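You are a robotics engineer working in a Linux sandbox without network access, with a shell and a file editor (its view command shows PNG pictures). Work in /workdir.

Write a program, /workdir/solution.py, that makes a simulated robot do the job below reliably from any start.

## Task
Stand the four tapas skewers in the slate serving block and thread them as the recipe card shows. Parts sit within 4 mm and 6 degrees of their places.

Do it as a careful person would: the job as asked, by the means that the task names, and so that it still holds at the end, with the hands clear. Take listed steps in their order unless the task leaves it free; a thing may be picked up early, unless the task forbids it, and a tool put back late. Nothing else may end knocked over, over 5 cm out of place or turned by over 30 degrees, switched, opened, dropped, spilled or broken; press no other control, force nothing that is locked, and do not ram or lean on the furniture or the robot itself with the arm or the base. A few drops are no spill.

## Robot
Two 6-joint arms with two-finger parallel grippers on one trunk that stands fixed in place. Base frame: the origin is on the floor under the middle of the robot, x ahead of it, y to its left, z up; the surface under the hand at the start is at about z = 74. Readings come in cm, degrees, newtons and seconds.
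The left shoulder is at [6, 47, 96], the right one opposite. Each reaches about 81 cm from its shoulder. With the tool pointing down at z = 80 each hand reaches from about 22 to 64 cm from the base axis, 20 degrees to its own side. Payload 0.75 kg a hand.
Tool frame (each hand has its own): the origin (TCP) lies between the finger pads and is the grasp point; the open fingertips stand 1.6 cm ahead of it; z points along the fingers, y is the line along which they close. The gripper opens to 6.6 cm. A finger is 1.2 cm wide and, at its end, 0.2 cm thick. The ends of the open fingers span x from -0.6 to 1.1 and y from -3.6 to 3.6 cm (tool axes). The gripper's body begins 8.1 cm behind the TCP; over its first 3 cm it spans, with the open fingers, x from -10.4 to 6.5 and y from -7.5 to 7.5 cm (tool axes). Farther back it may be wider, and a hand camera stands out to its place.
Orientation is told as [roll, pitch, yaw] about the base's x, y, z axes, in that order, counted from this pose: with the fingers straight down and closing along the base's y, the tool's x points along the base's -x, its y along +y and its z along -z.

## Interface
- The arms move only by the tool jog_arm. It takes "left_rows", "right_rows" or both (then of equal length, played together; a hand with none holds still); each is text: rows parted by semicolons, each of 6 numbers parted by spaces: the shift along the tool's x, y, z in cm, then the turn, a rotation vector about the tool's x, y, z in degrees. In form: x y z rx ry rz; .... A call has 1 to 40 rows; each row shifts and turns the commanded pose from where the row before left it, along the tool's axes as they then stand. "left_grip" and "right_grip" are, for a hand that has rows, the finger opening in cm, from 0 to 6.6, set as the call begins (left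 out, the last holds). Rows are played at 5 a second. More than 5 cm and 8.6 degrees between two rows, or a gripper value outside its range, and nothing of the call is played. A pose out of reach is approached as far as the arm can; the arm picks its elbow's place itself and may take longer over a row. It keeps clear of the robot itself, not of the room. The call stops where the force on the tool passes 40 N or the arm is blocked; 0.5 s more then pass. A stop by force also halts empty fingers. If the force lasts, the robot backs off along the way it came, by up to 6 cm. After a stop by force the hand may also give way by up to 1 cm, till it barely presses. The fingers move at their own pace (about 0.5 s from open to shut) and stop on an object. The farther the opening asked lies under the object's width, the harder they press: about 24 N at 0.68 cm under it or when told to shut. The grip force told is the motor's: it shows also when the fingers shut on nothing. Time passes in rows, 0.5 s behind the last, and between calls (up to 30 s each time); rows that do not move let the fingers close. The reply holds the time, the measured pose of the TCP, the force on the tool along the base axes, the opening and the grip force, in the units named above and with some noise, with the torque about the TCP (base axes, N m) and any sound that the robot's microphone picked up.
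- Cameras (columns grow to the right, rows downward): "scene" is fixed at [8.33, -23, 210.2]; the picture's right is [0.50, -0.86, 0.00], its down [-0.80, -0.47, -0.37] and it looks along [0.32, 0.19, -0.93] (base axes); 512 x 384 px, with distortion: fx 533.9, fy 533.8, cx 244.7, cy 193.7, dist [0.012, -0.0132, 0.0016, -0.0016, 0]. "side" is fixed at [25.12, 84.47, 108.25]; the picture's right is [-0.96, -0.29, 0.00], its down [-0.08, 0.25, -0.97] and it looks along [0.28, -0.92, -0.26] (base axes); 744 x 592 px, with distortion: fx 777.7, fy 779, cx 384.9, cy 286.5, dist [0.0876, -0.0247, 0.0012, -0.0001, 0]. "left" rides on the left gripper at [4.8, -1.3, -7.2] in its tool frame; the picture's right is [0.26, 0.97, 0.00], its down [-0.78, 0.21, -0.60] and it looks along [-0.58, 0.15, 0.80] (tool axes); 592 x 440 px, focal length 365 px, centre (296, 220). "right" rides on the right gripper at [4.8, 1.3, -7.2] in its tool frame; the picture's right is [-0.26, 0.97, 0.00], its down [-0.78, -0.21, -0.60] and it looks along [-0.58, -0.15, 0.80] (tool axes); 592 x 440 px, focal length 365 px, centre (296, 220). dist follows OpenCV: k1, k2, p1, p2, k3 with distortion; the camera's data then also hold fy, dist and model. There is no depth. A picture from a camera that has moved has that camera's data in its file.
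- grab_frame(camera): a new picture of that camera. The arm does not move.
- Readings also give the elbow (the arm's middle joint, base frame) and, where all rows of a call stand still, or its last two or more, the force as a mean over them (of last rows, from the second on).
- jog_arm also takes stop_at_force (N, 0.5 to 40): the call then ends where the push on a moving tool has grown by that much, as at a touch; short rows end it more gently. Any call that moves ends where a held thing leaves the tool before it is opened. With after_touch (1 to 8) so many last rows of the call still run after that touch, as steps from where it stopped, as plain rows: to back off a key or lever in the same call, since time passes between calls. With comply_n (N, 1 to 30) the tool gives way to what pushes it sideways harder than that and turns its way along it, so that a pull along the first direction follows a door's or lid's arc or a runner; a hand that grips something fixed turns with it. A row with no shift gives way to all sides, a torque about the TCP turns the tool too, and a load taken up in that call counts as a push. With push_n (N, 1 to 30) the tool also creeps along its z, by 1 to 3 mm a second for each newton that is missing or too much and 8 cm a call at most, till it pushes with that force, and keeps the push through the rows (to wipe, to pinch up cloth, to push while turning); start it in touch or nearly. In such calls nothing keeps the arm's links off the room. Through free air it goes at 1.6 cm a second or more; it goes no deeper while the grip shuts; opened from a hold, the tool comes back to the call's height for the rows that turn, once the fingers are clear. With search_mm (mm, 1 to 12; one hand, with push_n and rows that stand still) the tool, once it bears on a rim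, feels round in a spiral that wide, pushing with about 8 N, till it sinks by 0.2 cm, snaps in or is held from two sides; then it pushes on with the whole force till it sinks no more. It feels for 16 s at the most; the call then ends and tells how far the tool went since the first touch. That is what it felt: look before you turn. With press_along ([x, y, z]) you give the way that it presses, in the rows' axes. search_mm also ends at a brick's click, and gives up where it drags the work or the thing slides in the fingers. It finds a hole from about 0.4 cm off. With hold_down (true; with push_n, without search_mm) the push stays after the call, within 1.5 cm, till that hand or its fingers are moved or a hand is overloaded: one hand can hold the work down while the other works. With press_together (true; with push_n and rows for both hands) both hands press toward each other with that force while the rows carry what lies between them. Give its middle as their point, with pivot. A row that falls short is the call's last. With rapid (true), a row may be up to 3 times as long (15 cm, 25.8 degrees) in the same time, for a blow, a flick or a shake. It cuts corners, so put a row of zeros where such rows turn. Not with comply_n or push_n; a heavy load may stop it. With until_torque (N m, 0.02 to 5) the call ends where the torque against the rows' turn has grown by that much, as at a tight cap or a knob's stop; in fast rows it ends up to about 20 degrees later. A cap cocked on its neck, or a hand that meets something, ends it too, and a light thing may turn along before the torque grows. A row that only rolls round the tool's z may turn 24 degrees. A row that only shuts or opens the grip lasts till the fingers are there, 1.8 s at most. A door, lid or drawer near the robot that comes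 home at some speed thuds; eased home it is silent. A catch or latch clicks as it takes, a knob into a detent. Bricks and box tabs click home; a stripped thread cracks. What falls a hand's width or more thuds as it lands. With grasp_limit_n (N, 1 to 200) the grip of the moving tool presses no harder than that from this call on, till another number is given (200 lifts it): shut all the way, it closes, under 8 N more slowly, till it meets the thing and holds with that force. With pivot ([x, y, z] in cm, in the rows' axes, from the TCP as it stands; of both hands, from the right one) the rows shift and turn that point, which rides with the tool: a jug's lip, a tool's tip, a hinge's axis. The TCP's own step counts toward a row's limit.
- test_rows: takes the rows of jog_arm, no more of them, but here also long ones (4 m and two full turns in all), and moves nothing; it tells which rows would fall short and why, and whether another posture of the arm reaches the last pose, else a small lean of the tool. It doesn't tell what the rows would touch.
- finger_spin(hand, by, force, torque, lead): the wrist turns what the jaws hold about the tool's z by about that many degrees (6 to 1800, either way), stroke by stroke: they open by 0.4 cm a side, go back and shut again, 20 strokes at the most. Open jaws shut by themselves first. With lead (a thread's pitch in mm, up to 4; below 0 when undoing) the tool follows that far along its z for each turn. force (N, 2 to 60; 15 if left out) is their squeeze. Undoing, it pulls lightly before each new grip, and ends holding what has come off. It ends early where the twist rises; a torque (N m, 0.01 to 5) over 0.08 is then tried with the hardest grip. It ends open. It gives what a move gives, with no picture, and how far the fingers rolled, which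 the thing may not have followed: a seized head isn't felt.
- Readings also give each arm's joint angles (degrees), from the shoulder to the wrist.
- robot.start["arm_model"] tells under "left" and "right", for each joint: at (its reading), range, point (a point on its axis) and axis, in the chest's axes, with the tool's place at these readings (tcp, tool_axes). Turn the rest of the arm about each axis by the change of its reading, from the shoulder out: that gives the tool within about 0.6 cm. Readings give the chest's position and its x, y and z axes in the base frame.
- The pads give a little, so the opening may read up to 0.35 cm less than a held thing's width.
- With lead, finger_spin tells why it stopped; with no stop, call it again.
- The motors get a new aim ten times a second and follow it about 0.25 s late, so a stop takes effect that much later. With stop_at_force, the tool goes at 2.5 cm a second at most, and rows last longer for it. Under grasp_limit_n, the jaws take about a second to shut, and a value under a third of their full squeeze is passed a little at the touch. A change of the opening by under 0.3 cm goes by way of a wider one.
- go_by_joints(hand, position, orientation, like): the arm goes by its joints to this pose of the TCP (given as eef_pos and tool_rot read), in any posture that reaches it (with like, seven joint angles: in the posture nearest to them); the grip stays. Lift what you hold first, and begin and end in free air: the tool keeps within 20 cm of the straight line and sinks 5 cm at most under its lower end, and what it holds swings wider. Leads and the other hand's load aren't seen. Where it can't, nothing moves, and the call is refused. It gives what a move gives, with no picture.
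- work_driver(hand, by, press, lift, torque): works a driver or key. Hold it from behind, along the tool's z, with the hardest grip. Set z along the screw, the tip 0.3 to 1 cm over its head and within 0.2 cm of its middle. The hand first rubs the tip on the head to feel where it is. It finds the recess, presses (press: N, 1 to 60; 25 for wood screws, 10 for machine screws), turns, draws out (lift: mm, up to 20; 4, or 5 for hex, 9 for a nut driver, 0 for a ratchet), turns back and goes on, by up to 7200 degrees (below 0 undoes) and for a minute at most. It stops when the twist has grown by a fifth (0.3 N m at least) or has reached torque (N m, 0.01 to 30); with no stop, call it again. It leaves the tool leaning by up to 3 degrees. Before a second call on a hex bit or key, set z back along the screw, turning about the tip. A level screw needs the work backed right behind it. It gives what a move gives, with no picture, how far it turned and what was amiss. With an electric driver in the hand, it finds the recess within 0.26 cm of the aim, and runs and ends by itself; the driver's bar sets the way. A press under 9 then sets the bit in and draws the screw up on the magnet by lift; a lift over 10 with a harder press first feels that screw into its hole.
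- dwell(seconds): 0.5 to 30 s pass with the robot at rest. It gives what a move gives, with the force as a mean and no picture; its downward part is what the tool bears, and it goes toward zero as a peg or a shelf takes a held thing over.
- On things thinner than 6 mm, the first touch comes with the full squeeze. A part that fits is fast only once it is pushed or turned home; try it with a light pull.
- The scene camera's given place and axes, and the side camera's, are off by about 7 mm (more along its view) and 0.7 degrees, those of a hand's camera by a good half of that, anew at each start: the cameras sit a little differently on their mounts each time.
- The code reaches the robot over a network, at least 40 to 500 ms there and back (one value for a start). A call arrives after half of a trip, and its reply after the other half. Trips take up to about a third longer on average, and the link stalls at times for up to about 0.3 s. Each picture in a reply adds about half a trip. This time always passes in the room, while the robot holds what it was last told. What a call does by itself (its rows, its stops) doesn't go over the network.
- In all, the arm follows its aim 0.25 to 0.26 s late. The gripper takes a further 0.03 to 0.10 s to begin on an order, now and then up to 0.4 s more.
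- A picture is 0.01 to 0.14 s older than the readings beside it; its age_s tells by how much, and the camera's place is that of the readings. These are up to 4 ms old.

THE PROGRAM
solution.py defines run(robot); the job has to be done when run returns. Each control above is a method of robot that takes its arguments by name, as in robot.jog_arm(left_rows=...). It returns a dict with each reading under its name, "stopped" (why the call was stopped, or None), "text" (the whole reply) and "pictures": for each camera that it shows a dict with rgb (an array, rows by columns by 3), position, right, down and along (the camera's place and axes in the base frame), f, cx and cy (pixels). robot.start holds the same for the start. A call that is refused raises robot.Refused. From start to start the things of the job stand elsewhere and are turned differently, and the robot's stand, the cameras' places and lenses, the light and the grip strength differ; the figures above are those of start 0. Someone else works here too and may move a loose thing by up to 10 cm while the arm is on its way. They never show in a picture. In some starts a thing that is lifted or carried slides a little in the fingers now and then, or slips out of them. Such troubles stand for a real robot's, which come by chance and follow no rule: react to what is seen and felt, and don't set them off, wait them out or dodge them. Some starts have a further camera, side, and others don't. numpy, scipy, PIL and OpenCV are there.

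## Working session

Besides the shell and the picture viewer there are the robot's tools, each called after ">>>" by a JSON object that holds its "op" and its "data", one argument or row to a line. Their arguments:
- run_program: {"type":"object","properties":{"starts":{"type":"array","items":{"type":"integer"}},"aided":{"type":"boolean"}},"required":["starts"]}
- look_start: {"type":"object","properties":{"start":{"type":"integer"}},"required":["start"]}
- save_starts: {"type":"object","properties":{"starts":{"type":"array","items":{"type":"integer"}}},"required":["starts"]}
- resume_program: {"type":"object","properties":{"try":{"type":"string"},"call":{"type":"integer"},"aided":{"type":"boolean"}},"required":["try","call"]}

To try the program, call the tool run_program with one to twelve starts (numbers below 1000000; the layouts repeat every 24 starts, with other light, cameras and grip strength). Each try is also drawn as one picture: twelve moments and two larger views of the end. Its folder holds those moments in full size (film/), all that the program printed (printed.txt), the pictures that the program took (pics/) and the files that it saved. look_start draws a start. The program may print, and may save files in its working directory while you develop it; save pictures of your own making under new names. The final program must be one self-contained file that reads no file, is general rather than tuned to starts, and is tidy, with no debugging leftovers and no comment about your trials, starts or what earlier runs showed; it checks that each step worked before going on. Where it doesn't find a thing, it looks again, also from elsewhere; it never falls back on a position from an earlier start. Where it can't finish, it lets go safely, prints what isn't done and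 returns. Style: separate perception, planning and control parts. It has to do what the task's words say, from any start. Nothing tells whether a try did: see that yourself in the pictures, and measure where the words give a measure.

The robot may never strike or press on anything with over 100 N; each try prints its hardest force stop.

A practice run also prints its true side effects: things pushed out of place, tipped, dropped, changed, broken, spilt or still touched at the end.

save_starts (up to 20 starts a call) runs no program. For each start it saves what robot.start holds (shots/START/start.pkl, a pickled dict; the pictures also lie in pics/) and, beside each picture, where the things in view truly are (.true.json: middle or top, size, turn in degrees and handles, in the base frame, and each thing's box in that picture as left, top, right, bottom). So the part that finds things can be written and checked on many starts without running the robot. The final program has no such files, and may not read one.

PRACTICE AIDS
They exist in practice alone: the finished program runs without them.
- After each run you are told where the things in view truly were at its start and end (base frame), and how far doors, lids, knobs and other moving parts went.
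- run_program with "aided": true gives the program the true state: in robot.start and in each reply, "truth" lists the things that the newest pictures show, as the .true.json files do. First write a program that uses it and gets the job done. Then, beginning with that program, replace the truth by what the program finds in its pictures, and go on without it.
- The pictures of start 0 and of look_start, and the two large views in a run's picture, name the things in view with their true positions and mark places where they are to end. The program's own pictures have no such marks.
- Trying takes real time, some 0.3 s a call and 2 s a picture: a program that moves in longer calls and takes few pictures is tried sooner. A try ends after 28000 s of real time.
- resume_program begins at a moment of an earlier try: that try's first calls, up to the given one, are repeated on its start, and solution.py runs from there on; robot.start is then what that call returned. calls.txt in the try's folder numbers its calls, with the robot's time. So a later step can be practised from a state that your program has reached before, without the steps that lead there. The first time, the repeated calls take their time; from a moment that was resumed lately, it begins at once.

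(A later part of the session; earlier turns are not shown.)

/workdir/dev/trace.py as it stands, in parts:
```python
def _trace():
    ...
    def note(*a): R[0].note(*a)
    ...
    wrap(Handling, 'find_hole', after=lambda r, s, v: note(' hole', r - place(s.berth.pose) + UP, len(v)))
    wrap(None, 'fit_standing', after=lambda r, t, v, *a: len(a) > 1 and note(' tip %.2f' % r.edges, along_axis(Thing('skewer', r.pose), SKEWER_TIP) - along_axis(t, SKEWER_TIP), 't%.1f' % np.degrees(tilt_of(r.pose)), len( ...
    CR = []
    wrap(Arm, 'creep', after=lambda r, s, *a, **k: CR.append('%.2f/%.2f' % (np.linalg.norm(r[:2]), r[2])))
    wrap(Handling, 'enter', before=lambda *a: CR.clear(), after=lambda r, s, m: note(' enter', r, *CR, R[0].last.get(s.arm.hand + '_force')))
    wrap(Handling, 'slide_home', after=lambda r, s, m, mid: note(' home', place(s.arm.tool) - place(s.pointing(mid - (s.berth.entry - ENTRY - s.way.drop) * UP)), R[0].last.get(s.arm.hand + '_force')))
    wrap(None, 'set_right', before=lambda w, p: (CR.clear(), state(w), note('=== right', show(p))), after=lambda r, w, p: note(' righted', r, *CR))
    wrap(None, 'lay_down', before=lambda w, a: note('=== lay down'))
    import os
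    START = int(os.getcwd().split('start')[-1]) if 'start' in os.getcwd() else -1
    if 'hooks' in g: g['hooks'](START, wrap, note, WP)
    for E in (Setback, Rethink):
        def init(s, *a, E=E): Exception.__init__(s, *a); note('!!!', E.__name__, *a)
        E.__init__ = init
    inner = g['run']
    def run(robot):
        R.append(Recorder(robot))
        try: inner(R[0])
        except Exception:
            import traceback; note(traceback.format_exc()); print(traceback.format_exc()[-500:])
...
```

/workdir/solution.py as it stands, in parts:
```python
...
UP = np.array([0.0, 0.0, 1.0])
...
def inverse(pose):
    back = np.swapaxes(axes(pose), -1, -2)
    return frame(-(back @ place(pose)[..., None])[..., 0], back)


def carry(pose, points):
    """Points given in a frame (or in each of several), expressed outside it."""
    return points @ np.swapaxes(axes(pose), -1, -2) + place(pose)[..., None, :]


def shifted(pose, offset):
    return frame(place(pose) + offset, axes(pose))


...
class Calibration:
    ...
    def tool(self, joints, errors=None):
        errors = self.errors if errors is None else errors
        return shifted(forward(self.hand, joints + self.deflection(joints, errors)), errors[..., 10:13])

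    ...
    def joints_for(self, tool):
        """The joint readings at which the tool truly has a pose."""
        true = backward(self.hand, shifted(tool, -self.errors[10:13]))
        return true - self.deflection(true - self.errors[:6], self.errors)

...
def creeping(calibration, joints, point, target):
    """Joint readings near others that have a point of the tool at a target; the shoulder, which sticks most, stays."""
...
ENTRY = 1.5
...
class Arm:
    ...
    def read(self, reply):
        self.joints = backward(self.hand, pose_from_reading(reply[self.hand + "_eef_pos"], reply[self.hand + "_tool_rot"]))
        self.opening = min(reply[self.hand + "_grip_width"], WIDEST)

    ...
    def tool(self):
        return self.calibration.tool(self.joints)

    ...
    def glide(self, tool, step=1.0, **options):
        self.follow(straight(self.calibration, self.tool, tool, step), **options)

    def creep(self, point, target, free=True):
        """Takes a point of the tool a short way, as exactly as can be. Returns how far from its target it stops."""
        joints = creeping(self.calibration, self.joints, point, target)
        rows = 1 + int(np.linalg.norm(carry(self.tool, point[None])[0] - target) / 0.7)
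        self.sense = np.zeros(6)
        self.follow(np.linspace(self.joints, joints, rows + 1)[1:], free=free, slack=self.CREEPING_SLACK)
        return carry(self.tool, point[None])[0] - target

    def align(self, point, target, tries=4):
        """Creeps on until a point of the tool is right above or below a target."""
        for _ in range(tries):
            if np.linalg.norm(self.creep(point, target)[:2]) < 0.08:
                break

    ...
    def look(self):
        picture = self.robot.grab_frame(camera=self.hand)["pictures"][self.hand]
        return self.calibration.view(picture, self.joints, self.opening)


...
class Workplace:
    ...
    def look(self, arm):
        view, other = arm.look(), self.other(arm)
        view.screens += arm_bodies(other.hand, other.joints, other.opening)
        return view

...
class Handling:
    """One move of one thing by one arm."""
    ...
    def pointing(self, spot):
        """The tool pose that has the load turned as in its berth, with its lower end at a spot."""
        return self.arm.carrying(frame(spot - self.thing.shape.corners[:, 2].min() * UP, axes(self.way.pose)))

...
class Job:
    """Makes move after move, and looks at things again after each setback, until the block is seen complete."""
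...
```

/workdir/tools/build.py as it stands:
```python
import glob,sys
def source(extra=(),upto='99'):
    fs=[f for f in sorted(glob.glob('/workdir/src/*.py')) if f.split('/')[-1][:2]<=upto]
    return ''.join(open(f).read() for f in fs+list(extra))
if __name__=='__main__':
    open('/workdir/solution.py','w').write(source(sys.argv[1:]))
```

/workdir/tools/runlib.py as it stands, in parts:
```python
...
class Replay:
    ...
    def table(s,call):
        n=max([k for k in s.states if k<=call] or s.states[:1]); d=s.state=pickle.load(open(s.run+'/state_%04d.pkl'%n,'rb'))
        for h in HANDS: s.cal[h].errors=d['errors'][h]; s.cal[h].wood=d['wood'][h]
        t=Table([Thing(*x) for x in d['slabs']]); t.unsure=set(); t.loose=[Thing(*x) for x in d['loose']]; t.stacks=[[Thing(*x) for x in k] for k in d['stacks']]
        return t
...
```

```bash
cd /workdir; cat src/30_views.py src/32_fitting.py src/36_close.py
```

```text
# =============================================================================
# Perception: pictures, colours and edges
# =============================================================================

# Each colour is a stroke in the plane of log(red / green) and log(green / blue), counted from the
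# table's wood: its two ends, its width, and the range of log brightness.
COLOURS = {"wood": ((-0.04, -0.05), (0.05, 0.1), 0.04, (-1.4, 0.5)),
           "block": ((-0.22, -0.37), (-0.04, -0.14), 0.06, (-1.8, 0.05)),
           "rack": ((0.15, -0.2), (0.35, 0.0), 0.08, (-2.0, -0.45)),
           "board": ((-0.2, -0.3), (-0.1, -0.15), 0.06, (-0.3, 0.9)),
           "card": ((-0.2, -0.3), (-0.08, -0.15), 0.06, (-0.2, 0.9)),
           "skewer": ((0.0, 0.0), (0.12, 0.2), 0.08, (-1.4, 0.6)),
           "onion": ((-0.2, -0.3), (-0.06, -0.06), 0.05, (-1.0, 0.9)),
           "manchego": ((-0.11, 0.05), (0.04, 0.45), 0.05, (-1.2, 0.8)),
           "olive": ((-0.2, 0.25), (-0.13, 0.8), 0.06, (-1.7, 0.5)),
           "gherkin": ((-0.22, 0.05), (-0.36, 0.45), 0.07, (-2.2, 0.6)),
           "chorizo": ((0.4, -0.22), (0.9, 0.05), 0.12, (-2.6, -0.1)),
           "tomato": ((0.95, -0.05), (1.35, 0.5), 0.14, (-2.6, -0.1))}
TONES = np.array([[0.0, 1.0, 0.0], [1.0, -1.0, 1.0], [0.0, 0.0, -1.0]], np.float32)
OPPONENTS = np.array([[0.35, 1.0, 0.7], [0.5, -1.0, 0.7], [0.15, 0.0, -1.4]], np.float32)


def tones(rgb):
    """Log brightness, log(red / green) and log(green / blue)."""
    return np.log(np.asarray(rgb, np.float32) + 6.0) @ TONES


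def likeness(tone, name):
    """From 0 to 1: how well tones, counted from the wood's, fit a thing's colour."""
    start, end, width, (darkest, brightest) = COLOURS[name]
    stroke = np.subtract(end, start, dtype=np.float32)
    hue = tone[..., 1:] - np.float32(start)
    hue = hue - np.clip(hue @ stroke / (stroke @ stroke), 0.0, 1.0)[..., None] * stroke
    light = tone[..., 0] - np.clip(tone[..., 0], darkest, brightest)
    return np.exp(-0.5 * (np.sum(hue * hue, -1) / width**2 + (light / 0.15) ** 2))


def commonest(tone):
    """The tone that most of the given ones gather round."""
    centre = np.median(tone, axis=0)
    for width in (0.15, 0.1, 0.07, 0.05):
        distance = np.linalg.norm(tone[:, 1:] - centre[1:], axis=1)
        centre = np.median(tone[distance <= max(width, np.percentile(distance, 10))], axis=0)
    return centre


def camera_pose(picture):
    left, _, right = np.linalg.svd(np.column_stack([picture["right"], picture["down"], picture["along"]]))
    return frame(picture["position"], left @ right)


class View:
    """One picture, with its lens, the camera's pose and the bodies of the robot that are in the way."""

    def __init__(self, picture):
        self.rgb = cv2.GaussianBlur(np.ascontiguousarray(picture["rgb"]), (0, 0), 0.6)
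        self.size = np.array(self.rgb.shape[1::-1])
        self.focal = np.array([picture["f"], picture.get("fy", picture["f"])])
        self.centre = np.array([picture["cx"], picture["cy"]]) - 0.5
        self.radial = picture.get("dist", (0.0, 0.0))[:2]
        self.pose = camera_pose(picture)
        self.wood = np.zeros(3, np.float32)
        self.screens = []
        self.joints = self.tool = self.opening = None

    def pixels(self, local):
        """Pixels of points in the camera's frame."""
        flat = np.clip(local[..., :2] / np.maximum(local[..., 2:], 1e-3), -3.0, 3.0)
        away = np.minimum(np.sum(flat * flat, -1, keepdims=True), 1.0)
        pixels = flat * (1.0 + self.radial[0] * away + self.radial[1] * away**2) * self.focal + self.centre
        return np.where(local[..., 2:] > 1.0, pixels, -1000.0)

    def project(self, points):
        return self.pixels((points - place(self.pose)) @ axes(self.pose))

    def scale(self, point):
        """Pixels to the centimetre at a point."""
        return self.focal[0] / max(2.0, (point - place(self.pose)) @ self.pose[:3, 2])

    def within(self, pixels, border=3.0):
        return np.all((pixels > border) & (pixels < self.size - 1 - border), -1)

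    def shows(self, points, bodies=(), margin=0.15):
        """Whether points are in the picture, with neither the robot nor the given bodies before them."""
        seen = self.within(self.project(points))
        for group, beyond in ((self.screens, abs(margin)), (bodies, margin)):
            for body, pose in group:
                if seen.any():
                    local = (np.vstack([place(self.pose), points[seen]]) - place(pose)) @ axes(pose)
                    seen[seen] = ~body.cuts(local[0], local[1:], beyond)
        return seen

    def sample(self, pixels, image=None):
        """The colours (or another image's values) at any array of pixels."""
        image = self.rgb if image is None else image
        count = pixels[..., 0].size
        grid = np.zeros((count // 1024 + 1, 1024, 2), np.float32)
        grid.reshape(-1, 2)[:count] = pixels.reshape(-1, 2)
        values = cv2.remap(image, grid, None, cv2.INTER_LINEAR, borderMode=cv2.BORDER_REPLICATE)
        values = values.reshape((-1,) + image.shape[2:])[:count]
        return values.reshape(pixels.shape[:-1] + image.shape[2:]).astype(np.float32)

    def tone(self, pixels):
        return tones(self.sample(pixels)) - self.wood

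    def contrast(self, pixels, normals):
        """The strength of an edge at each pixel, across the given normals."""
        ahead, behind = self.sample(pixels + 1.2 * normals), self.sample(pixels - 1.2 * normals)
        return np.linalg.norm((ahead - behind) @ OPPONENTS, axis=-1) / (0.25 * (ahead + behind).max(-1) + 15.0)

    def find_edges(self, pixels, normals, reach):
        """The offset of the clearest edge near each pixel along its normal, and that edge's strength."""
        step = 0.5 if reach <= 6 else 1.0
        offsets = np.arange(-reach - 3 * step, reach + 3.1 * step, step)
        across = pixels[:, None] + offsets[:, None] * normals[:, None]
        along = (normals[:, ::-1] * [1.0, -1.0])[:, None]
        profile = sum(self.sample(across + side * along) for side in (-1.5, 0.0, 1.5)) / 3.0
        change = (profile[:, 4:] + profile[:, 3:-1] - profile[:, 1:-3] - profile[:, :-4]) @ OPPONENTS
        slope = np.linalg.norm(change, axis=-1) * 0.4 / step
        strength = slope / (0.5 * profile[:, 2:-2].max(-1) + 15.0)
        offsets = offsets[3:-3]
        peaks = (slope[:, 1:-1] >= slope[:, :-2]) & (slope[:, 1:-1] > slope[:, 2:])
        merit = peaks * np.sqrt(strength[:, 1:-1]) * np.exp(-0.7 * (offsets / reach) ** 2)
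        rows, best = np.arange(len(pixels)), merit.argmax(1)
        before, top, after = (slope[rows, best + k] for k in range(3))
        fraction = np.clip(0.5 * (before - after) / np.minimum(before - 2 * top + after, -1e-6), -0.5, 0.5)
        return offsets[best] + step * fraction, strength[rows, best + 1] * peaks[rows, best]


Outline = namedtuple("Outline", "points pixels normals zooms outer marked")
Sighting = namedtuple("Sighting", "points pixels normals weights")
FAINTEST_EDGE = 0.06


def outline(shape, pose, view, bodies=()):
    """Points of a thing (in its own frame) that should show as edges, with their pixels and normals.

    The zoom of a point tells how much nearer to the camera it is than the thing's origin.
    """
    seen_from = inverse(view.pose) @ pose
    eye = place(inverse(seen_from))
    sight = unit(eye - shape.points)
    first, second = np.sum(shape.first * sight, 1), np.sum(shape.second * sight, 1)
    outer = (first > 0) != (second > 0)
    index = np.flatnonzero(outer | (shape.sharp & (np.minimum(first, second) > 0.17)))
    pixels = view.pixels(carry(seen_from, shape.points[index]))
    inside = view.within(pixels)
    index, pixels = index[inside], pixels[inside]
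    if len(index):
        cells = np.floor(pixels / max(2.0, shape.spacing * view.scale(place(pose))))
        index = index[np.unique(cells @ [1.0, 1000.0], return_index=True)[1]]
        index = index[view.shows(carry(pose, shape.points[index]), bodies, 0.07)]
    for number, part in enumerate(shape.parts if len(shape.parts) > 1 else ()):
        index = index[(shape.part[index] == number) | ~part.cuts(eye, shape.points[index], 0.04)]
    across = np.cross(shape.tangents[index], sight[index])
    outward = shape.first[index] * np.abs(second[index, None]) + shape.second[index] * np.abs(first[index, None])
    across = np.where(outer[index, None], outward, across)
    local = carry(seen_from, shape.points[index])
    return Outline(shape.points[index], view.pixels(local), unit(across @ axes(seen_from)[:2].T),
                   np.clip(seen_from[2, 3] / local[:, 2:], 1.0, 4.0), outer[index], shape.marked[index])


def sight_edges(view, lines, reach, shift=(0.0, 0.0)):
    """Where the edges of an outline are found in the picture."""
    pixels = lines.pixels + shift
    offsets, strength = view.find_edges(pixels, lines.normals * lines.zooms, reach)
    weights = np.clip((strength - FAINTEST_EDGE) / (2 * FAINTEST_EDGE), 0.0, 1.0)
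    return Sighting(lines.points, pixels + offsets[:, None] * lines.normals * lines.zooms,
                    lines.normals / lines.zooms, weights)


def misses(view, seen_from, sighting):
    """Pixels by which a thing, posed so in the camera's frame, misses its sighted edges."""
    return np.sum((view.pixels(carry(seen_from, sighting.points)) - sighting.pixels) * sighting.normals, -1)


def settle(residuals, start, spread, weights, softness, rounds=3):
    """Robust least squares about a start that is known to within the given spreads.

    The function for the residuals takes a stack of parameter vectors.
    """
    values, steps = np.array(start, float), 1e-4 * np.eye(len(start))
    for _ in range(rounds):
        probes = residuals(np.vstack([values, values + steps]))
        slopes = (probes[1:] - probes[0]) / 1e-4
        trust = weights / (1.0 + (probes[0] / softness) ** 2) / softness**2
        normal = (slopes * trust) @ slopes.T + np.diag(1.0 / spread**2)
        values -= np.linalg.solve(normal, slopes @ (trust * probes[0]) + values / spread**2)
    return values


# =============================================================================
# Perception: fitting a thing's pose to pictures
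# =============================================================================

Fit = namedtuple("Fit", "pose edges colour")


def leeway(tilt, yaw, sideways, height):
    """How far a pose may be off: turns in degrees and shifts in cm."""
    return np.array([*np.radians([tilt, tilt, yaw]), sideways, sideways, height]) + 1e-4


def best_shift(view, thing, lines, reach):
    """The shift in the picture, up to a reach in pixels, at which an outline fits best."""
    some = slice(None, None, max(1, len(lines.pixels) // 60))
    pixels, normals, outer = lines.pixels[some], lines.normals[some], lines.outer[some]
    depth = np.clip(0.25 * view.scale(place(thing.pose)), 2.0, 5.0) * normals[outer]
    shift, step = np.zeros(2), max(1.0, reach / 10)
    while step >= 0.7:
        steps = np.arange(-(reach // step), reach // step + 1) * step
        shifts = shift + np.stack(np.meshgrid(steps, steps), -1).reshape(-1, 2)
        at = pixels + shifts[:, None]
        seen = view.within(at)
        contrast = view.contrast(at, normals * max(1.0, step / 2.5))
        merit = np.mean(contrast / (contrast + 2 * FAINTEST_EDGE) * seen, 1)
        if outer.any() and thing.name != "skewer":
            wide = depth * max(1.0, step / 3)
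            inside, outside = (likeness(view.tone(at[:, outer] + side * wide), thing.name) for side in (-1, 1))
            merit += 0.6 * np.mean((inside - outside) * seen[:, outer], 1)
        shift, reach, step = shifts[merit.argmax()], step, step / 2
    return shift


def edges_shown(thing, view, lines, shift=(0.0, 0.0)):
    """From 0 to 1 for each point of an outline: whether the picture has an edge there."""
    offsets, strength = view.find_edges(lines.pixels + shift, lines.normals * lines.zooms, 3)
    tolerance = max(1.0, 0.05 * view.scale(place(thing.pose)))
    return np.clip(strength / FAINTEST_EDGE - 1.0, 0.0, 1.0) * np.exp(-0.5 * (offsets / tolerance) ** 2)


def colour_shown(thing, view, lines, shift):
    """From 0 to 1 for each point of an outline: whether the thing's colour lies inside it."""
    depth = np.clip(0.3 * view.scale(place(thing.pose)), 2.0, 8.0)
    return likeness(view.tone((lines.pixels + shift - depth * lines.normals)[lines.outer]), thing.name)


def agreement(thing, view, bodies=()):
    """The share of a thing's expected edges that a view shows; 0 if too few are in sight."""
    lines = outline(thing.shape, thing.pose, view, bodies)
    return np.mean(edges_shown(thing, view, lines)) if len(lines.points) >= 8 else 0.0


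def fit(thing, views, spread, search=0.0, bodies=(), slack=0.03, pivot=None, reaches=(0.25, 0.14, 0.08)):
    """The pose near a thing's believed one that best fits the edges in some views.

    The spread tells how far the belief may be off in the pivot's frame, the search how far to look
    for the thing in each picture and the slack how far each camera may be off, both in cm.
    """
    pivot = frame(place(thing.pose)) if pivot is None else pivot
    relative = inverse(pivot) @ thing.pose
    trial, shifts = Thing(thing.name, thing.pose), {}
    for view in views:
        lines = outline(thing.shape, thing.pose, view, bodies)
        if len(lines.points) >= 10:
            reach = search * view.scale(place(thing.pose))
            shifts[view] = best_shift(view, thing, lines, reach) if search else np.zeros(2)
    slack = np.broadcast_to(slack, len(views))[[view in shifts for view in views]]
    views = list(shifts)
    if not views:
        return Fit(thing.pose, 0.0, 0.0)
    scales = np.array([view.scale(place(thing.pose)) for view in views])
    spread = np.concatenate([spread, np.repeat(0.4 + slack * scales, 2)])
    values = np.zeros(len(spread))
    for reach in reaches:
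        sightings = [sight_edges(view, outline(thing.shape, trial.pose, view, bodies), max(2.0, reach * scale),
                                 shifts[view]) for view, scale in zip(views, scales)]
        if not values.any():
            values[6:] = np.concatenate(list(shifts.values()))

        def residuals(probe):
            pose = pivot @ nudge(probe[:, :6]) @ relative
            return np.concatenate([misses(view, inverse(view.pose) @ pose, sighting)
                                   + probe[:, 6 + 2 * k:8 + 2 * k] @ sighting.normals.T
                                   for k, (view, sighting) in enumerate(zip(views, sightings))], -1)

        weights = np.concatenate([0.3 * sighting.weights for sighting in sightings])
        values = settle(residuals, values, spread, weights, max(0.6, 0.3 * reach * scales.mean()))
        trial.pose = pivot @ nudge(values[:6]) @ relative
        shifts = dict(zip(views, values[6:].reshape(-1, 2)))
    shown = [(view, outline(thing.shape, trial.pose, view, bodies)) for view in views]
    edges = np.concatenate([edges_shown(trial, view, lines, shifts[view]) for view, lines in shown])
    colour = np.concatenate([colour_shown(trial, view, lines, shifts[view]) for view, lines in shown])
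    return Fit(trial.pose, edges.sum() / (len(edges) + 3), colour.sum() / (len(colour) + 1))


# =============================================================================
# Perception: things in the hand and right before it
# =============================================================================

def is_lying(thing):
    return tilt_of(thing.pose) > np.radians(15)


def own_heading(thing):
    """The heading that tells how a thing is turned; round things that stand have none to tell."""
    if is_lying(thing):
        return heading_of(thing.pose[:3, 2])
    return heading_of(thing.pose[:3, 0]) if thing.name == "manchego" else 0.0


def off_square(angle):
    """An angle less the nearest multiple of a quarter turn."""
    return (angle + np.pi / 4) % (np.pi / 2) - np.pi / 4


def pressed_side(load):
    """The direction, in a load's own frame, along which the pads press it."""
    across = load.pose[1, :3]
    if load.name == "manchego" or abs(across[2]) > 0.8:
        return np.sign(across) * (np.abs(across) == np.abs(across).max())
    return unit(across * [1.0, 1.0, 0.0])


def pressed_width(load):
    return np.ptp(load.shape.parts[0].corners @ pressed_side(load))


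def fit_held(load, view):
    """The find of a load, which is posed in the tool's frame and may have slid or turned between the pads."""
    centre = place(load.pose) * [1.0, 0.0, 1.0]
    squared = turn_between(axes(load.pose) @ pressed_side(load), [0.0, 1.0, 0.0]) @ axes(load.pose)
    swung = about(1, np.radians([8, -8, 18, -18, 32, -32, 50, -50, 70, -70, 90])) @ squared
    spread, best = np.array([*np.radians([3.0, 6.0, 3.0]), 0.25, 0.06, 0.25]), None
    for rotation, search in itertools.product([squared, axes(load.pose), *swung], (0.3, 1.0)):
        guess = Thing(load.name, view.tool @ frame(centre, rotation))
        found = fit(guess, [view], spread, search, slack=0.0, pivot=view.tool @ frame(centre))
        best = found if best is None or found.edges > best.edges + 0.04 else best
        if best.edges > CERTAIN:
            break
    # One picture tells little of distance, so a load that has not moved across the line of sight keeps most of it.
    pose = inverse(view.tool) @ best.pose
    sight, shift = unit(centre - place(inverse(view.tool) @ view.pose)), place(pose) - centre
    if np.linalg.norm(np.cross(sight, shift)) < 0.2:
        pose = shifted(pose, -0.65 * (shift @ sight) * sight)
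    return Find(best.edges, Thing(load.name, pose))


def along_axis(thing, height):
    """The point at a height on a thing's own axis."""
    return place(thing.pose) + height * thing.pose[:3, 2]


def fit_standing(skewer, views, bodies, slack=0.03):
    """The fit of a skewer that stands in a hole, upright or leaning as far as the hole lets it."""
    foot, best = frame(along_axis(skewer, PEG_MIDDLE)), None
    leans = np.radians(np.concatenate([np.zeros((1, 3)), ring(4.5, count=8), ring(8.0, count=12)]))
    for pose in [skewer.pose, *(foot @ frame(rotation=turn(leans)) @ frame(-PEG_MIDDLE * UP))]:
        found = fit(Thing("skewer", pose), views, leeway(2.0, 0.0, 0.2, 0.12), 0.35, bodies, slack, foot, (0.12, 0.1, 0.07))
        best = found if best is None or found.edges > best.edges + 0.02 else best
        if best.edges > CERTAIN:
            break
    return best


def fit_seated(thing, views, bodies):
    """The find of a thing that should sit in a hole or on a skewer, a cube at whichever turn."""
    if thing.name == "skewer":
        best = fit_standing(thing, views, bodies)
    else:
        turns = np.radians(np.arange(0.0, 90.0, 15.0 if thing.name == "manchego" else 90.0))
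        spread = leeway(2.5, 8.0 * (thing.name == "manchego"), 0.35, 0.12)
        best = max((fit(Thing(thing.name, thing.pose @ frame(rotation=about(2, angle))), views, spread, search, bodies)
                    for angle in turns for search in (0.3, 0.8)), key=lambda found: found.edges)
    return Find(best.edges * min(1.0, 0.5 + best.colour / 0.2), Thing(thing.name, best.pose))
```

```bash
cd /workdir; sed -n 1,75p src/35_calibration.py; sed -n 8,50p runs/017_start36/notes.txt | cut -c1-170
```

```text
# =============================================================================
# Perception: where the tools and their cameras truly are
# =============================================================================

class Calibration:
    """How an arm's readings relate to the true poses of its tool and its camera.

    The errors are six joint offsets, the give of four joints under the arm's weight, a shift of the
    shoulder, and a turn and a shift of the camera on its mount.
    """

    SPREAD = np.concatenate([np.radians([0.8] * 3 + [2.5] * 3 + [0.6] * 4), [0.3] * 3,
                             np.radians([0.35] * 3), [0.25, 0.25, 0.7]])
    MOUNT = slice(13, 19)

    def __init__(self, hand, nominal_mount, lens):
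        self.hand, self.nominal_mount, self.lens = hand, nominal_mount, lens
        self.errors = np.zeros(len(self.SPREAD))
        self.wood = np.zeros(3, np.float32)

    def deflection(self, joints, errors):
        give = np.zeros(errors.shape[:-1] + (6,))
        give[..., 1:5] = errors[..., 6:10]
        return errors[..., :6] + give * gravity_load(self.hand, joints)

    def tool(self, joints, errors=None):
        errors = self.errors if errors is None else errors
        return shifted(forward(self.hand, joints + self.deflection(joints, errors)), errors[..., 10:13])

    def mount(self, errors=None):
        return self.nominal_mount @ nudge((self.errors if errors is None else errors)[..., self.MOUNT])

    def joints_for(self, tool):
        """The joint readings at which the tool truly has a pose."""
        true = backward(self.hand, shifted(tool, -self.errors[10:13]))
        return true - self.deflection(true - self.errors[:6], self.errors)

    def span(self, tool):
        """How far the wrist is from the shoulder at a tool pose."""
        return np.linalg.norm(wrist_offset(self.hand, shifted(tool, -self.errors[10:13])), axis=-1)

    def view(self, picture, joints, opening):
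        view = View(picture)
        view.joints, view.opening = joints, opening
        return self.situate(view)

    def situate(self, view):
        """Puts a view of this hand's camera where it truly was."""
        view.tool, view.wood = self.tool(view.joints), self.wood
        view.pose, view.screens = view.tool @ self.mount(), finger_bodies(view.tool, view.opening)
        return view


def table_tone(views):
    """The tone of the table's wood in one camera's views."""
    spots = np.stack(np.meshgrid(np.arange(24.0, 70.0), np.arange(-45.0, 45.0), [TABLE]), -1).reshape(-1, 3)
    return commonest(np.concatenate([tones(view.sample(view.project(spots[view.shows(spots, margin=0.8)])))
                                     for view in views]))


def sight_fingers(calibration, views):
    """Finds the fingers' outline, which stays put while the table moves behind it, and fits the mount to it."""
    view = views[0]
    steady = np.percentile([other.rgb[..., 0] for other in views], 75, axis=0).astype(np.float32)
    stretches = [(np.linspace(start, end, count), np.tile(np.subtract(end, start), (count, 1)),
                  np.tile(outward, (count, 1))) for start, end, outward, count in FINGER_OUTLINE]
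    points, tangents, outward = (np.concatenate(column) for column in zip(*stretches))
    fingers = finger_frames(view.opening)
    points = np.concatenate([carry(finger, points) for finger in fingers])
    tangents, outward = (np.concatenate([ways @ axes(finger) for finger in fingers]) for ways in (tangents, outward))
    errors, sighting = np.zeros(6), None
    for reach in (45, 25, 10, 5, 3):
        seen_from = inverse(calibration.nominal_mount @ nudge(errors))
73  seated 0.94 skewer [ 0.04 -0.04  0.03] t0.2  4 TRUE [54.6, -17.2, 80.9] y-91 t0
73  seated 0.92 skewer [ 0.05 -0.03  0.05] t0.2  4 TRUE [58.8, -17.3, 80.9] y-91 t0
73 update 32 views; missing {} stacks [0, 0, 0, 0] blk [55.44  0.31 74.  ] []
73 === right skewer [ 58.98 -17.26  77.85] t0 h0 -> 1 cost 5.0 lean 40 drop 0.0 open 3.0
78  seated 0.93 skewer [-0.02  0.1   0.04] t0.1  2 TRUE [58.8, -17.3, 80.9] y-91 t0
78  seated 0.93 skewer [-0.  0.  0.] t0.1  2 TRUE [58.8, -17.3, 80.9] y-91 t0
78  follow 0.93 skewer [ 58.97 -17.15  77.89] t0 h0 d [-0.02  0.1   0.04] 2
80  track skewer [ 58.94 -17.16  77.91] t0 h0
82  track skewer [ 58.93 -17.16  77.92] t0 h0
86  held 0.94 [ 0.4  -0.02  1.46] moved 0.12 1.7 axis [-0.66 -0.01 -0.75] w 1.27
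92  held 0.95 [ 0.41 -0.02  1.48] moved 0.03 0.4 axis [-0.67 -0.01 -0.74] w 1.27
92  hole [0.08 0.01 0.07] 3
99  enter False 0.22/-0.37 0.15/0.12 0.17/0.14 0.09/-0.08 0.12/0.07 0.52/0.78 [3.6, 3.3, 6.1]
106  held 0.96 [ 0.4  -0.03  1.46] moved 0.03 6.1 axis [-0.74 -0.   -0.67] w 1.28
112  held 0.95 [ 0.39 -0.03  1.44] moved 0.02 1.5 axis [-0.76 -0.01 -0.65] w 1.28
112  hole [0.08 0.03 0.08] 3
119  enter False 0.10/0.03 0.16/0.06 0.34/-0.07 0.31/-0.31 0.26/0.33 0.41/0.79 [1.3, 2.9, 5.6]
126  held 0.93 [ 0.39 -0.03  1.43] moved 0.01 6.2 axis [-0.83 -0.   -0.56] w 1.28
132  held 0.92 [ 0.39 -0.04  1.47] moved 0.04 1.6 axis [-0.84 -0.01 -0.54] w 1.28
132  hole [0.07 0.04 0.1 ] 3
136  enter False 0.25/0.45 0.05/-0.22 0.30/0.73 [0.8, 1.5, 4.3]
143  held 0.93 [ 0.36 -0.04  1.39] moved 0.09 3.7 axis [-0.87  0.   -0.48] w 1.27
143  hole [ 0.09 -0.    0.06] 3
150  enter False 0.12/-0.09 0.10/0.11 0.13/-0.12 0.19/-0.09 0.08/0.07 0.38/0.89 [1.4, 2.8, 4.1]
157  held 0.91 [ 0.59 -0.03  1.39] moved 0.24 6.6 axis [-0.92 -0.01 -0.38] w 1.28
157 !!! Rethink
157 === right skewer [ 58.93 -17.16  77.92] t0 h0 -> [26.    0.   74.69] cost 14.3 lean 61 drop 0.0 open 1.3
159  held 0.91 [ 0.59 -0.04  1.4 ] moved 0.02 1.8 axis [-0.93 -0.02 -0.36] w 1.27
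165  follow 0.72 skewer [26.02  0.06 74.69] t90 h1 d [0.02 0.06 0.  ] 1
167  follow 0.74 skewer [25.99  0.08 74.7 ] t89 h0 d [-0.01  0.08  0.01] 2
167 === left skewer [25.99  0.08 74.7 ] t89 h0 -> 1 cost 6.5 lean 40 drop 0.0 open 3.8
172  follow 0.65 skewer [26.03  0.03 74.71] t89 h1 d [ 0.04 -0.05  0.01] 2
174  track skewer [26.03  0.03 74.6 ] t89 h1
176  track skewer [26.03  0.07 74.61] t90 h1
180  held 0.85 [0.11 0.04 1.5 ] moved 0.09 9.4 axis [-0.81  0.02 -0.59] w 1.29
186  held 0.95 [0.09 0.04 1.39] moved 0.10 1.8 axis [-0.79  0.02 -0.61] w 1.29
186  hole [ 0.   -0.02  0.09] 3
191  enter False 0.31/-0.58 0.24/0.29 0.06/0.18 0.22/0.85 [3.1, -1.4, 6.7]
198  held 0.96 [0.12 0.04 1.37] moved 0.04 3.9 axis [-0.83  0.01 -0.56] w 1.29
198  hole [0.05 0.05 0.08] 3
205  enter True 0.14/0.00 0.11/0.05 0.10/-0.04 0.19/0.17 0.16/-0.02 0.13/0.27 [0.7, -1.5, -0.4]
206  held 0.90 [0.11 0.03 1.36] moved 0.01 0.4 axis [-0.83  0.01 -0.55] w 1.29
207  home [ 0.38 -0.06  0.69] [-2.6, 4.5, 1.2]
```

```bash
cd /workdir; cat > dev/exp4.py <<'E'


def hooks(start, wrap, note, WP):
    def enter(self, mouth):
        arm, level = self.arm, self.pointing(mouth)
        end, arm.way_out = carry(inverse(level), mouth[None])[0], shifted(level, ENTRY * UP)
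        first = creeping(arm.calibration, arm.calibration.joints_for(level), end, mouth + ENTRY * UP)
        arm.glide(arm.calibration.tool(first), 0.5)
        arm.creep(end, mouth + 1.0 * UP)
        self.workplace.look(arm)
        arm.align(end, mouth + 0.6 * UP)
        self.workplace.look(arm)
        note('MOUTH', list(mouth), list(end), self.berth.hole)
        for down in (0.3, 0.0, -0.3, -0.6, -0.85):
            left = arm.creep(end, mouth + down * UP, free=False)
            note('  step', down, left)
            self.workplace.look(arm)
        return left[2] < 0.5
    Handling.enter = enter
    step = Job.step
    Job.step = lambda s: step(s) if not all(s.table.stacks) else False
E
python3 - <<'E'
s=open('/workdir/dev/trace.py').read()
if 'hooks_first' not in s:
    s=s.replace("    if 'hooks' in g: g['hooks'](START, wrap, note, WP)\n","")
    s=s.replace("    import os\n    START = int(os.getcwd().split('start')[-1]) if 'start' in os.getcwd() else -1\n","")
    s=s.replace("    WP = []\n","    WP = []  # hooks_first\n    import os\n    START = int(os.getcwd().split('start')[-1]) if 'start' in os.getcwd() else -1\n    if 'hooks' in g: g['hooks'](START, wrap, note, WP)\n")
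    open('/workdir/dev/trace.py','w').write(s)
E
python3 tools/build.py dev/record.py dev/exp4.py dev/trace.py; python3 -c "import ast;ast.parse(open('/workdir/solution.py').read())"
```

```text
(no output)
```

>>> {"op": "run_program", "data": {
  "starts": [36,24,39,29],
  "aided": true
}}

```text
start 36: the program ran to its end; ended at 580 s after 269 calls; force stops 0; side effects: none; picture: runs/018_start36/film.png
truly, at the start (base frame, cm): slate serving block middle [55.3, 0.2, 75.7], turned -133.0 degrees; tapas skewer middle [46.2, -17.1, 80.9], turned -91.0 degrees; chorizo slice middle [24.1, 23.4, 74.6], turned 49.0 degrees; manchego cube middle [38.1, 12.7, 75.0], turned 111.0 degrees; green olive middle [65.8, 33.9, 75.2], turned 89.0 degrees; tapas skewer middle [50.4, -17.2, 80.9], turned -91.0 degrees; gherkin chunk middle [39.9, -37.0, 74.9], turned -67.0 degrees; pearl onion middle [64.2, -21.6, 74.9], turned -19.0 degrees; cherry tomato middle [36.2, -9.8, 75.2], turned 137.0 degrees; tapas skewer middle [54.6, -17.2, 80.9], turned -91.0 degrees; chorizo slice middle [59.6, 17.0, 74.6], turned 27.0 degrees; manchego cube middle [59.4, 35.3, 76.2], turned 21.0 degrees; green olive middle [64.5, 39.8, 75.2], turned -172.0 degrees; tapas skewer middle [58.8, -17.3, 80.9], turned -91.0 degrees; gherkin chunk middle [46.0, -28.2, 76.1], turned -90.0 degrees; pearl onion middle [67.5, -32.8, 74.9], turned 67.0 degrees
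truly, at the end (base frame, cm): slate serving block middle [55.3, 0.2, 75.7], turned -133.0 degrees; tapas skewer middle [49.2, -6.3, 81.5], turned -133.0 degrees; chorizo slice middle [24.1, 23.4, 74.6], turned 49.0 degrees; manchego cube middle [38.1, 12.7, 75.0], turned 111.0 degrees; green olive middle [65.8, 33.9, 75.2], turned 89.0 degrees; tapas skewer middle [53.3, -1.9, 81.5], turned -136.0 degrees; gherkin chunk middle [39.9, -37.0, 74.9], turned -67.0 degrees; pearl onion middle [64.2, -21.6, 74.9], turned -19.0 degrees; cherry tomato middle [36.2, -9.8, 75.2], turned 137.0 degrees; tapas skewer middle [61.5, 6.8, 81.5], turned 167.0 degrees; chorizo slice middle [59.6, 17.0, 74.6], turned 27.0 degrees; manchego cube middle [59.4, 35.3, 76.2], turned 21.0 degrees; green olive middle [64.5, 39.8, 75.2], turned -172.0 degrees; tapas skewer middle [57.3, 2.4, 81.5], turned -133.0 degrees; gherkin chunk middle [46.0, -28.2, 76.1], turned -90.0 degrees; pearl onion middle [67.5, -32.8, 74.9], turned 67.0 degrees
Hole 1: NOT DONE, it lacks the chorizo, it lacks the manchego, it lacks the olive.
Hole 2: NOT DONE, it lacks the gherkin, it lacks the onion, it lacks the tomato.
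Hole 3: NOT DONE, it lacks the chorizo, it lacks the manchego, it lacks the olive.
Hole 4: NOT DONE, it lacks the gherkin, it lacks the onion, it lacks the tomato.

start 24: the program ran to its end; ended at 635 s after 377 calls; force stops 0; side effects: none; picture: runs/018_start24/film.png
truly, at the start (base frame, cm): slate serving block middle [59.1, 4.5, 75.7], turned 114.0 degrees; tapas skewer middle [43.3, -17.0, 80.9], turned -94.0 degrees; chorizo slice middle [34.4, 7.6, 74.6], turned 29.0 degrees; manchego cube middle [61.0, 37.6, 75.0], turned -8.0 degrees; green olive middle [42.9, 35.8, 76.4], turned -137.0 degrees; tapas skewer middle [47.5, -17.3, 80.9], turned -94.0 degrees; gherkin chunk middle [63.8, -38.6, 74.9], turned -1.0 degrees; pearl onion middle [63.7, -16.0, 74.9], turned -155.0 degrees; cherry tomato middle [37.7, -28.6, 75.2], turned 135.0 degrees; tapas skewer middle [51.7, -17.6, 80.9], turned -94.0 degrees; chorizo slice middle [43.4, 13.9, 74.6], turned 120.0 degrees; manchego cube middle [66.3, 31.8, 75.0], turned 180.0 degrees; green olive middle [45.1, 1.2, 75.2], turned -32.0 degrees; tapas skewer middle [55.8, -17.9, 80.9], turned -94.0 degrees; gherkin chunk middle [52.7, -42.1, 74.9], turned 100.0 degrees; pearl onion middle [42.2, -3.2, 74.9], turned -116.0 degrees
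truly, at the end (base frame, cm): slate serving block middle [59.1, 4.5, 75.7], turned 114.0 degrees; tapas skewer middle [55.4, 12.7, 81.5], turned -138.0 degrees; chorizo slice middle [34.4, 7.6, 74.6], turned 29.0 degrees; manchego cube middle [61.0, 37.6, 75.0], turned -8.0 degrees; green olive middle [42.9, 35.8, 76.4], turned -137.0 degrees; tapas skewer middle [60.3, 1.7, 81.5], turned -166.0 degrees; gherkin chunk middle [63.8, -38.6, 74.9], turned -1.0 degrees; pearl onion middle [63.7, -16.0, 74.9], turned -155.0 degrees; cherry tomato middle [37.7, -28.6, 75.2], turned 135.0 degrees; tapas skewer middle [57.9, 7.2, 81.5], turned -135.0 degrees; chorizo slice middle [43.4, 13.9, 74.6], turned 120.0 degrees; manchego cube middle [66.3, 31.8, 75.0], turned 180.0 degrees; green olive middle [45.1, 1.2, 75.2], turned -32.0 degrees; tapas skewer middle [62.8, -3.7, 81.5], turned -172.0 degrees; gherkin chunk middle [52.7, -42.1, 74.9], turned 100.0 degrees; pearl onion middle [42.2, -3.2, 74.9], turned -116.0 degrees
The skewer did not go straight into place; trying again.
Setback: the right arm fell short of its way.
The skewer did not go straight into place; trying again.
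The skewer did not go straight into place; trying again.
The skewer did not go straight into place; trying again.
Hole 1: NOT DONE, it lacks the chorizo, it lacks the manchego, it lacks the olive.
Hole 2: NOT DONE, it lacks the gherkin, it lacks the onion, it lacks the tomato.
Hole 3: NOT DONE, it lacks the chorizo, it lacks the manchego, it lacks the olive.
Hole 4: NOT DONE, it lacks the gherkin, it lacks the onion, it lacks the tomato.

start 39: the program ran to its end; ended at 1345 s after 579 calls; force stops 0; side effects: none; picture: runs/018_start39/film.png
truly, at the start (base frame, cm): slate serving block middle [59.1, 7.8, 75.7], turned -44.0 degrees; tapas skewer middle [53.7, -11.3, 80.9], turned -84.0 degrees; chorizo slice middle [38.7, 11.7, 74.6], turned -142.0 degrees; manchego cube middle [48.9, 46.9, 75.0], turned -5.0 degrees; green olive middle [62.7, 23.6, 75.2], turned 116.0 degrees; tapas skewer middle [57.8, -10.8, 80.9], turned -84.0 degrees; gherkin chunk middle [62.0, -36.9, 74.9], turned -58.0 degrees; pearl onion middle [64.2, -30.1, 74.9], turned 36.0 degrees; cherry tomato middle [36.6, -10.0, 75.2], turned -44.0 degrees; tapas skewer middle [62.0, -10.4, 80.9], turned -84.0 degrees; chorizo slice middle [35.0, 25.0, 74.6], turned 3.0 degrees; manchego cube middle [56.7, 45.5, 75.0], turned -30.0 degrees; green olive middle [36.4, 33.0, 75.2], turned 82.0 degrees; tapas skewer middle [66.2, -9.9, 80.9], turned -84.0 degrees; gherkin chunk middle [37.7, -33.4, 74.9], turned -46.0 degrees; pearl onion middle [43.3, -24.9, 76.1], turned 48.0 degrees
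truly, at the end (base frame, cm): slate serving block middle [59.1, 7.8, 75.7], turned -44.0 degrees; tapas skewer middle [65.6, 1.6, 81.5], turned -77.0 degrees; chorizo slice middle [38.7, 11.7, 74.6], turned -142.0 degrees; manchego cube middle [48.9, 46.9, 75.0], turned -5.0 degrees; green olive middle [62.7, 23.6, 75.2], turned 116.0 degrees; tapas skewer middle [61.3, 5.7, 81.5], turned 179.0 degrees; gherkin chunk middle [62.0, -36.9, 74.9], turned -58.0 degrees; pearl onion middle [64.2, -30.1, 74.9], turned 36.0 degrees; cherry tomato middle [36.6, -10.0, 75.2], turned -44.0 degrees; tapas skewer middle [57.0, 9.9, 81.5], turned -129.0 degrees; chorizo slice middle [35.0, 25.0, 74.6], turned 3.0 degrees; manchego cube middle [56.7, 45.5, 75.0], turned -30.0 degrees; green olive middle [36.4, 33.0, 75.2], turned 82.0 degrees; tapas skewer middle [52.6, 14.0, 81.5], turned -101.0 degrees; gherkin chunk middle [37.7, -33.4, 74.9], turned -46.0 degrees; pearl onion middle [43.3, -24.9, 76.1], turned 48.0 degrees
The skewer did not go straight into place; trying again.
Setback: the skewer is not where it was.
Setback: the skewer is not where it was.
Setback: the left arm found no free way.
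Hole 1: NOT DONE, it lacks the chorizo, it lacks the manchego, it lacks the olive.
Hole 2: NOT DONE, it lacks the gherkin, it lacks the onion, it lacks the tomato.
Hole 3: NOT DONE, it lacks the chorizo, it lacks the manchego, it lacks the olive.
Hole 4: NOT DONE, it lacks the gherkin, it lacks the onion, it lacks the tomato.

start 29: the program ran to its end; ended at 628 s after 309 calls; force stops 0; side effects: none; picture: runs/018_start29/film.png
truly, at the start (base frame, cm): slate serving block middle [52.3, 2.8, 75.7], turned 93.0 degrees; tapas skewer middle [45.8, -16.2, 80.9], turned -81.0 degrees; chorizo slice middle [36.1, 34.9, 74.6], turned 45.0 degrees; manchego cube middle [38.6, 9.4, 75.0], turned -92.0 degrees; green olive middle [53.1, 42.0, 75.2], turned -74.0 degrees; tapas skewer middle [49.9, -15.6, 80.9], turned -81.0 degrees; gherkin chunk middle [46.2, -40.2, 74.9], turned 100.0 degrees; pearl onion middle [40.4, -12.2, 74.9], turned 177.0 degrees; cherry tomato middle [36.5, -22.2, 75.2], turned 37.0 degrees; tapas skewer middle [54.1, -14.9, 80.9], turned -81.0 degrees; chorizo slice middle [43.0, 0.2, 74.6], turned 145.0 degrees; manchego cube middle [61.9, -2.5, 75.0], turned 4.0 degrees; green olive middle [36.9, 21.2, 75.2], turned 51.0 degrees; tapas skewer middle [58.2, -14.3, 80.9], turned -81.0 degrees; gherkin chunk middle [62.2, -40.8, 74.9], turned 136.0 degrees; pearl onion middle [59.2, -25.5, 76.1], turned 126.0 degrees
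truly, at the end (base frame, cm): slate serving block middle [52.3, 2.8, 75.7], turned 93.0 degrees; tapas skewer middle [52.5, -0.1, 81.5], turned -25.0 degrees; chorizo slice middle [36.1, 34.9, 74.6], turned 45.0 degrees; manchego cube middle [38.6, 9.4, 75.0], turned -92.0 degrees; green olive middle [53.1, 42.0, 75.2], turned -74.0 degrees; tapas skewer middle [52.2, 5.8, 81.5], turned -128.0 degrees; gherkin chunk middle [46.2, -40.2, 74.9], turned 100.0 degrees; pearl onion middle [40.4, -12.2, 74.9], turned 177.0 degrees; cherry tomato middle [36.5, -22.2, 75.2], turned 37.0 degrees; tapas skewer middle [52.9, -6.2, 81.5], turned -65.0 degrees; chorizo slice middle [43.0, 0.2, 74.6], turned 145.0 degrees; manchego cube middle [26.5, 0.0, 75.0], turned 170.0 degrees; green olive middle [36.9, 21.2, 75.2], turned 51.0 degrees; tapas skewer middle [51.9, 11.9, 81.5], turned -131.0 degrees; gherkin chunk middle [62.2, -40.8, 74.9], turned 136.0 degrees; pearl onion middle [59.2, -25.5, 76.1], turned 126.0 degrees
The skewer did not go straight into place; trying again.
The skewer did not go straight into place; trying again.
Hole 1: NOT DONE, it lacks the chorizo, it lacks the manchego, it lacks the olive.
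Hole 2: NOT DONE, it lacks the gherkin, it lacks the onion, it lacks the tomato.
Hole 3: NOT DONE, it lacks the chorizo, it lacks the manchego, it lacks the olive.
Hole 4: NOT DONE, it lacks the gherkin, it lacks the onion, it lacks the tomato.
```

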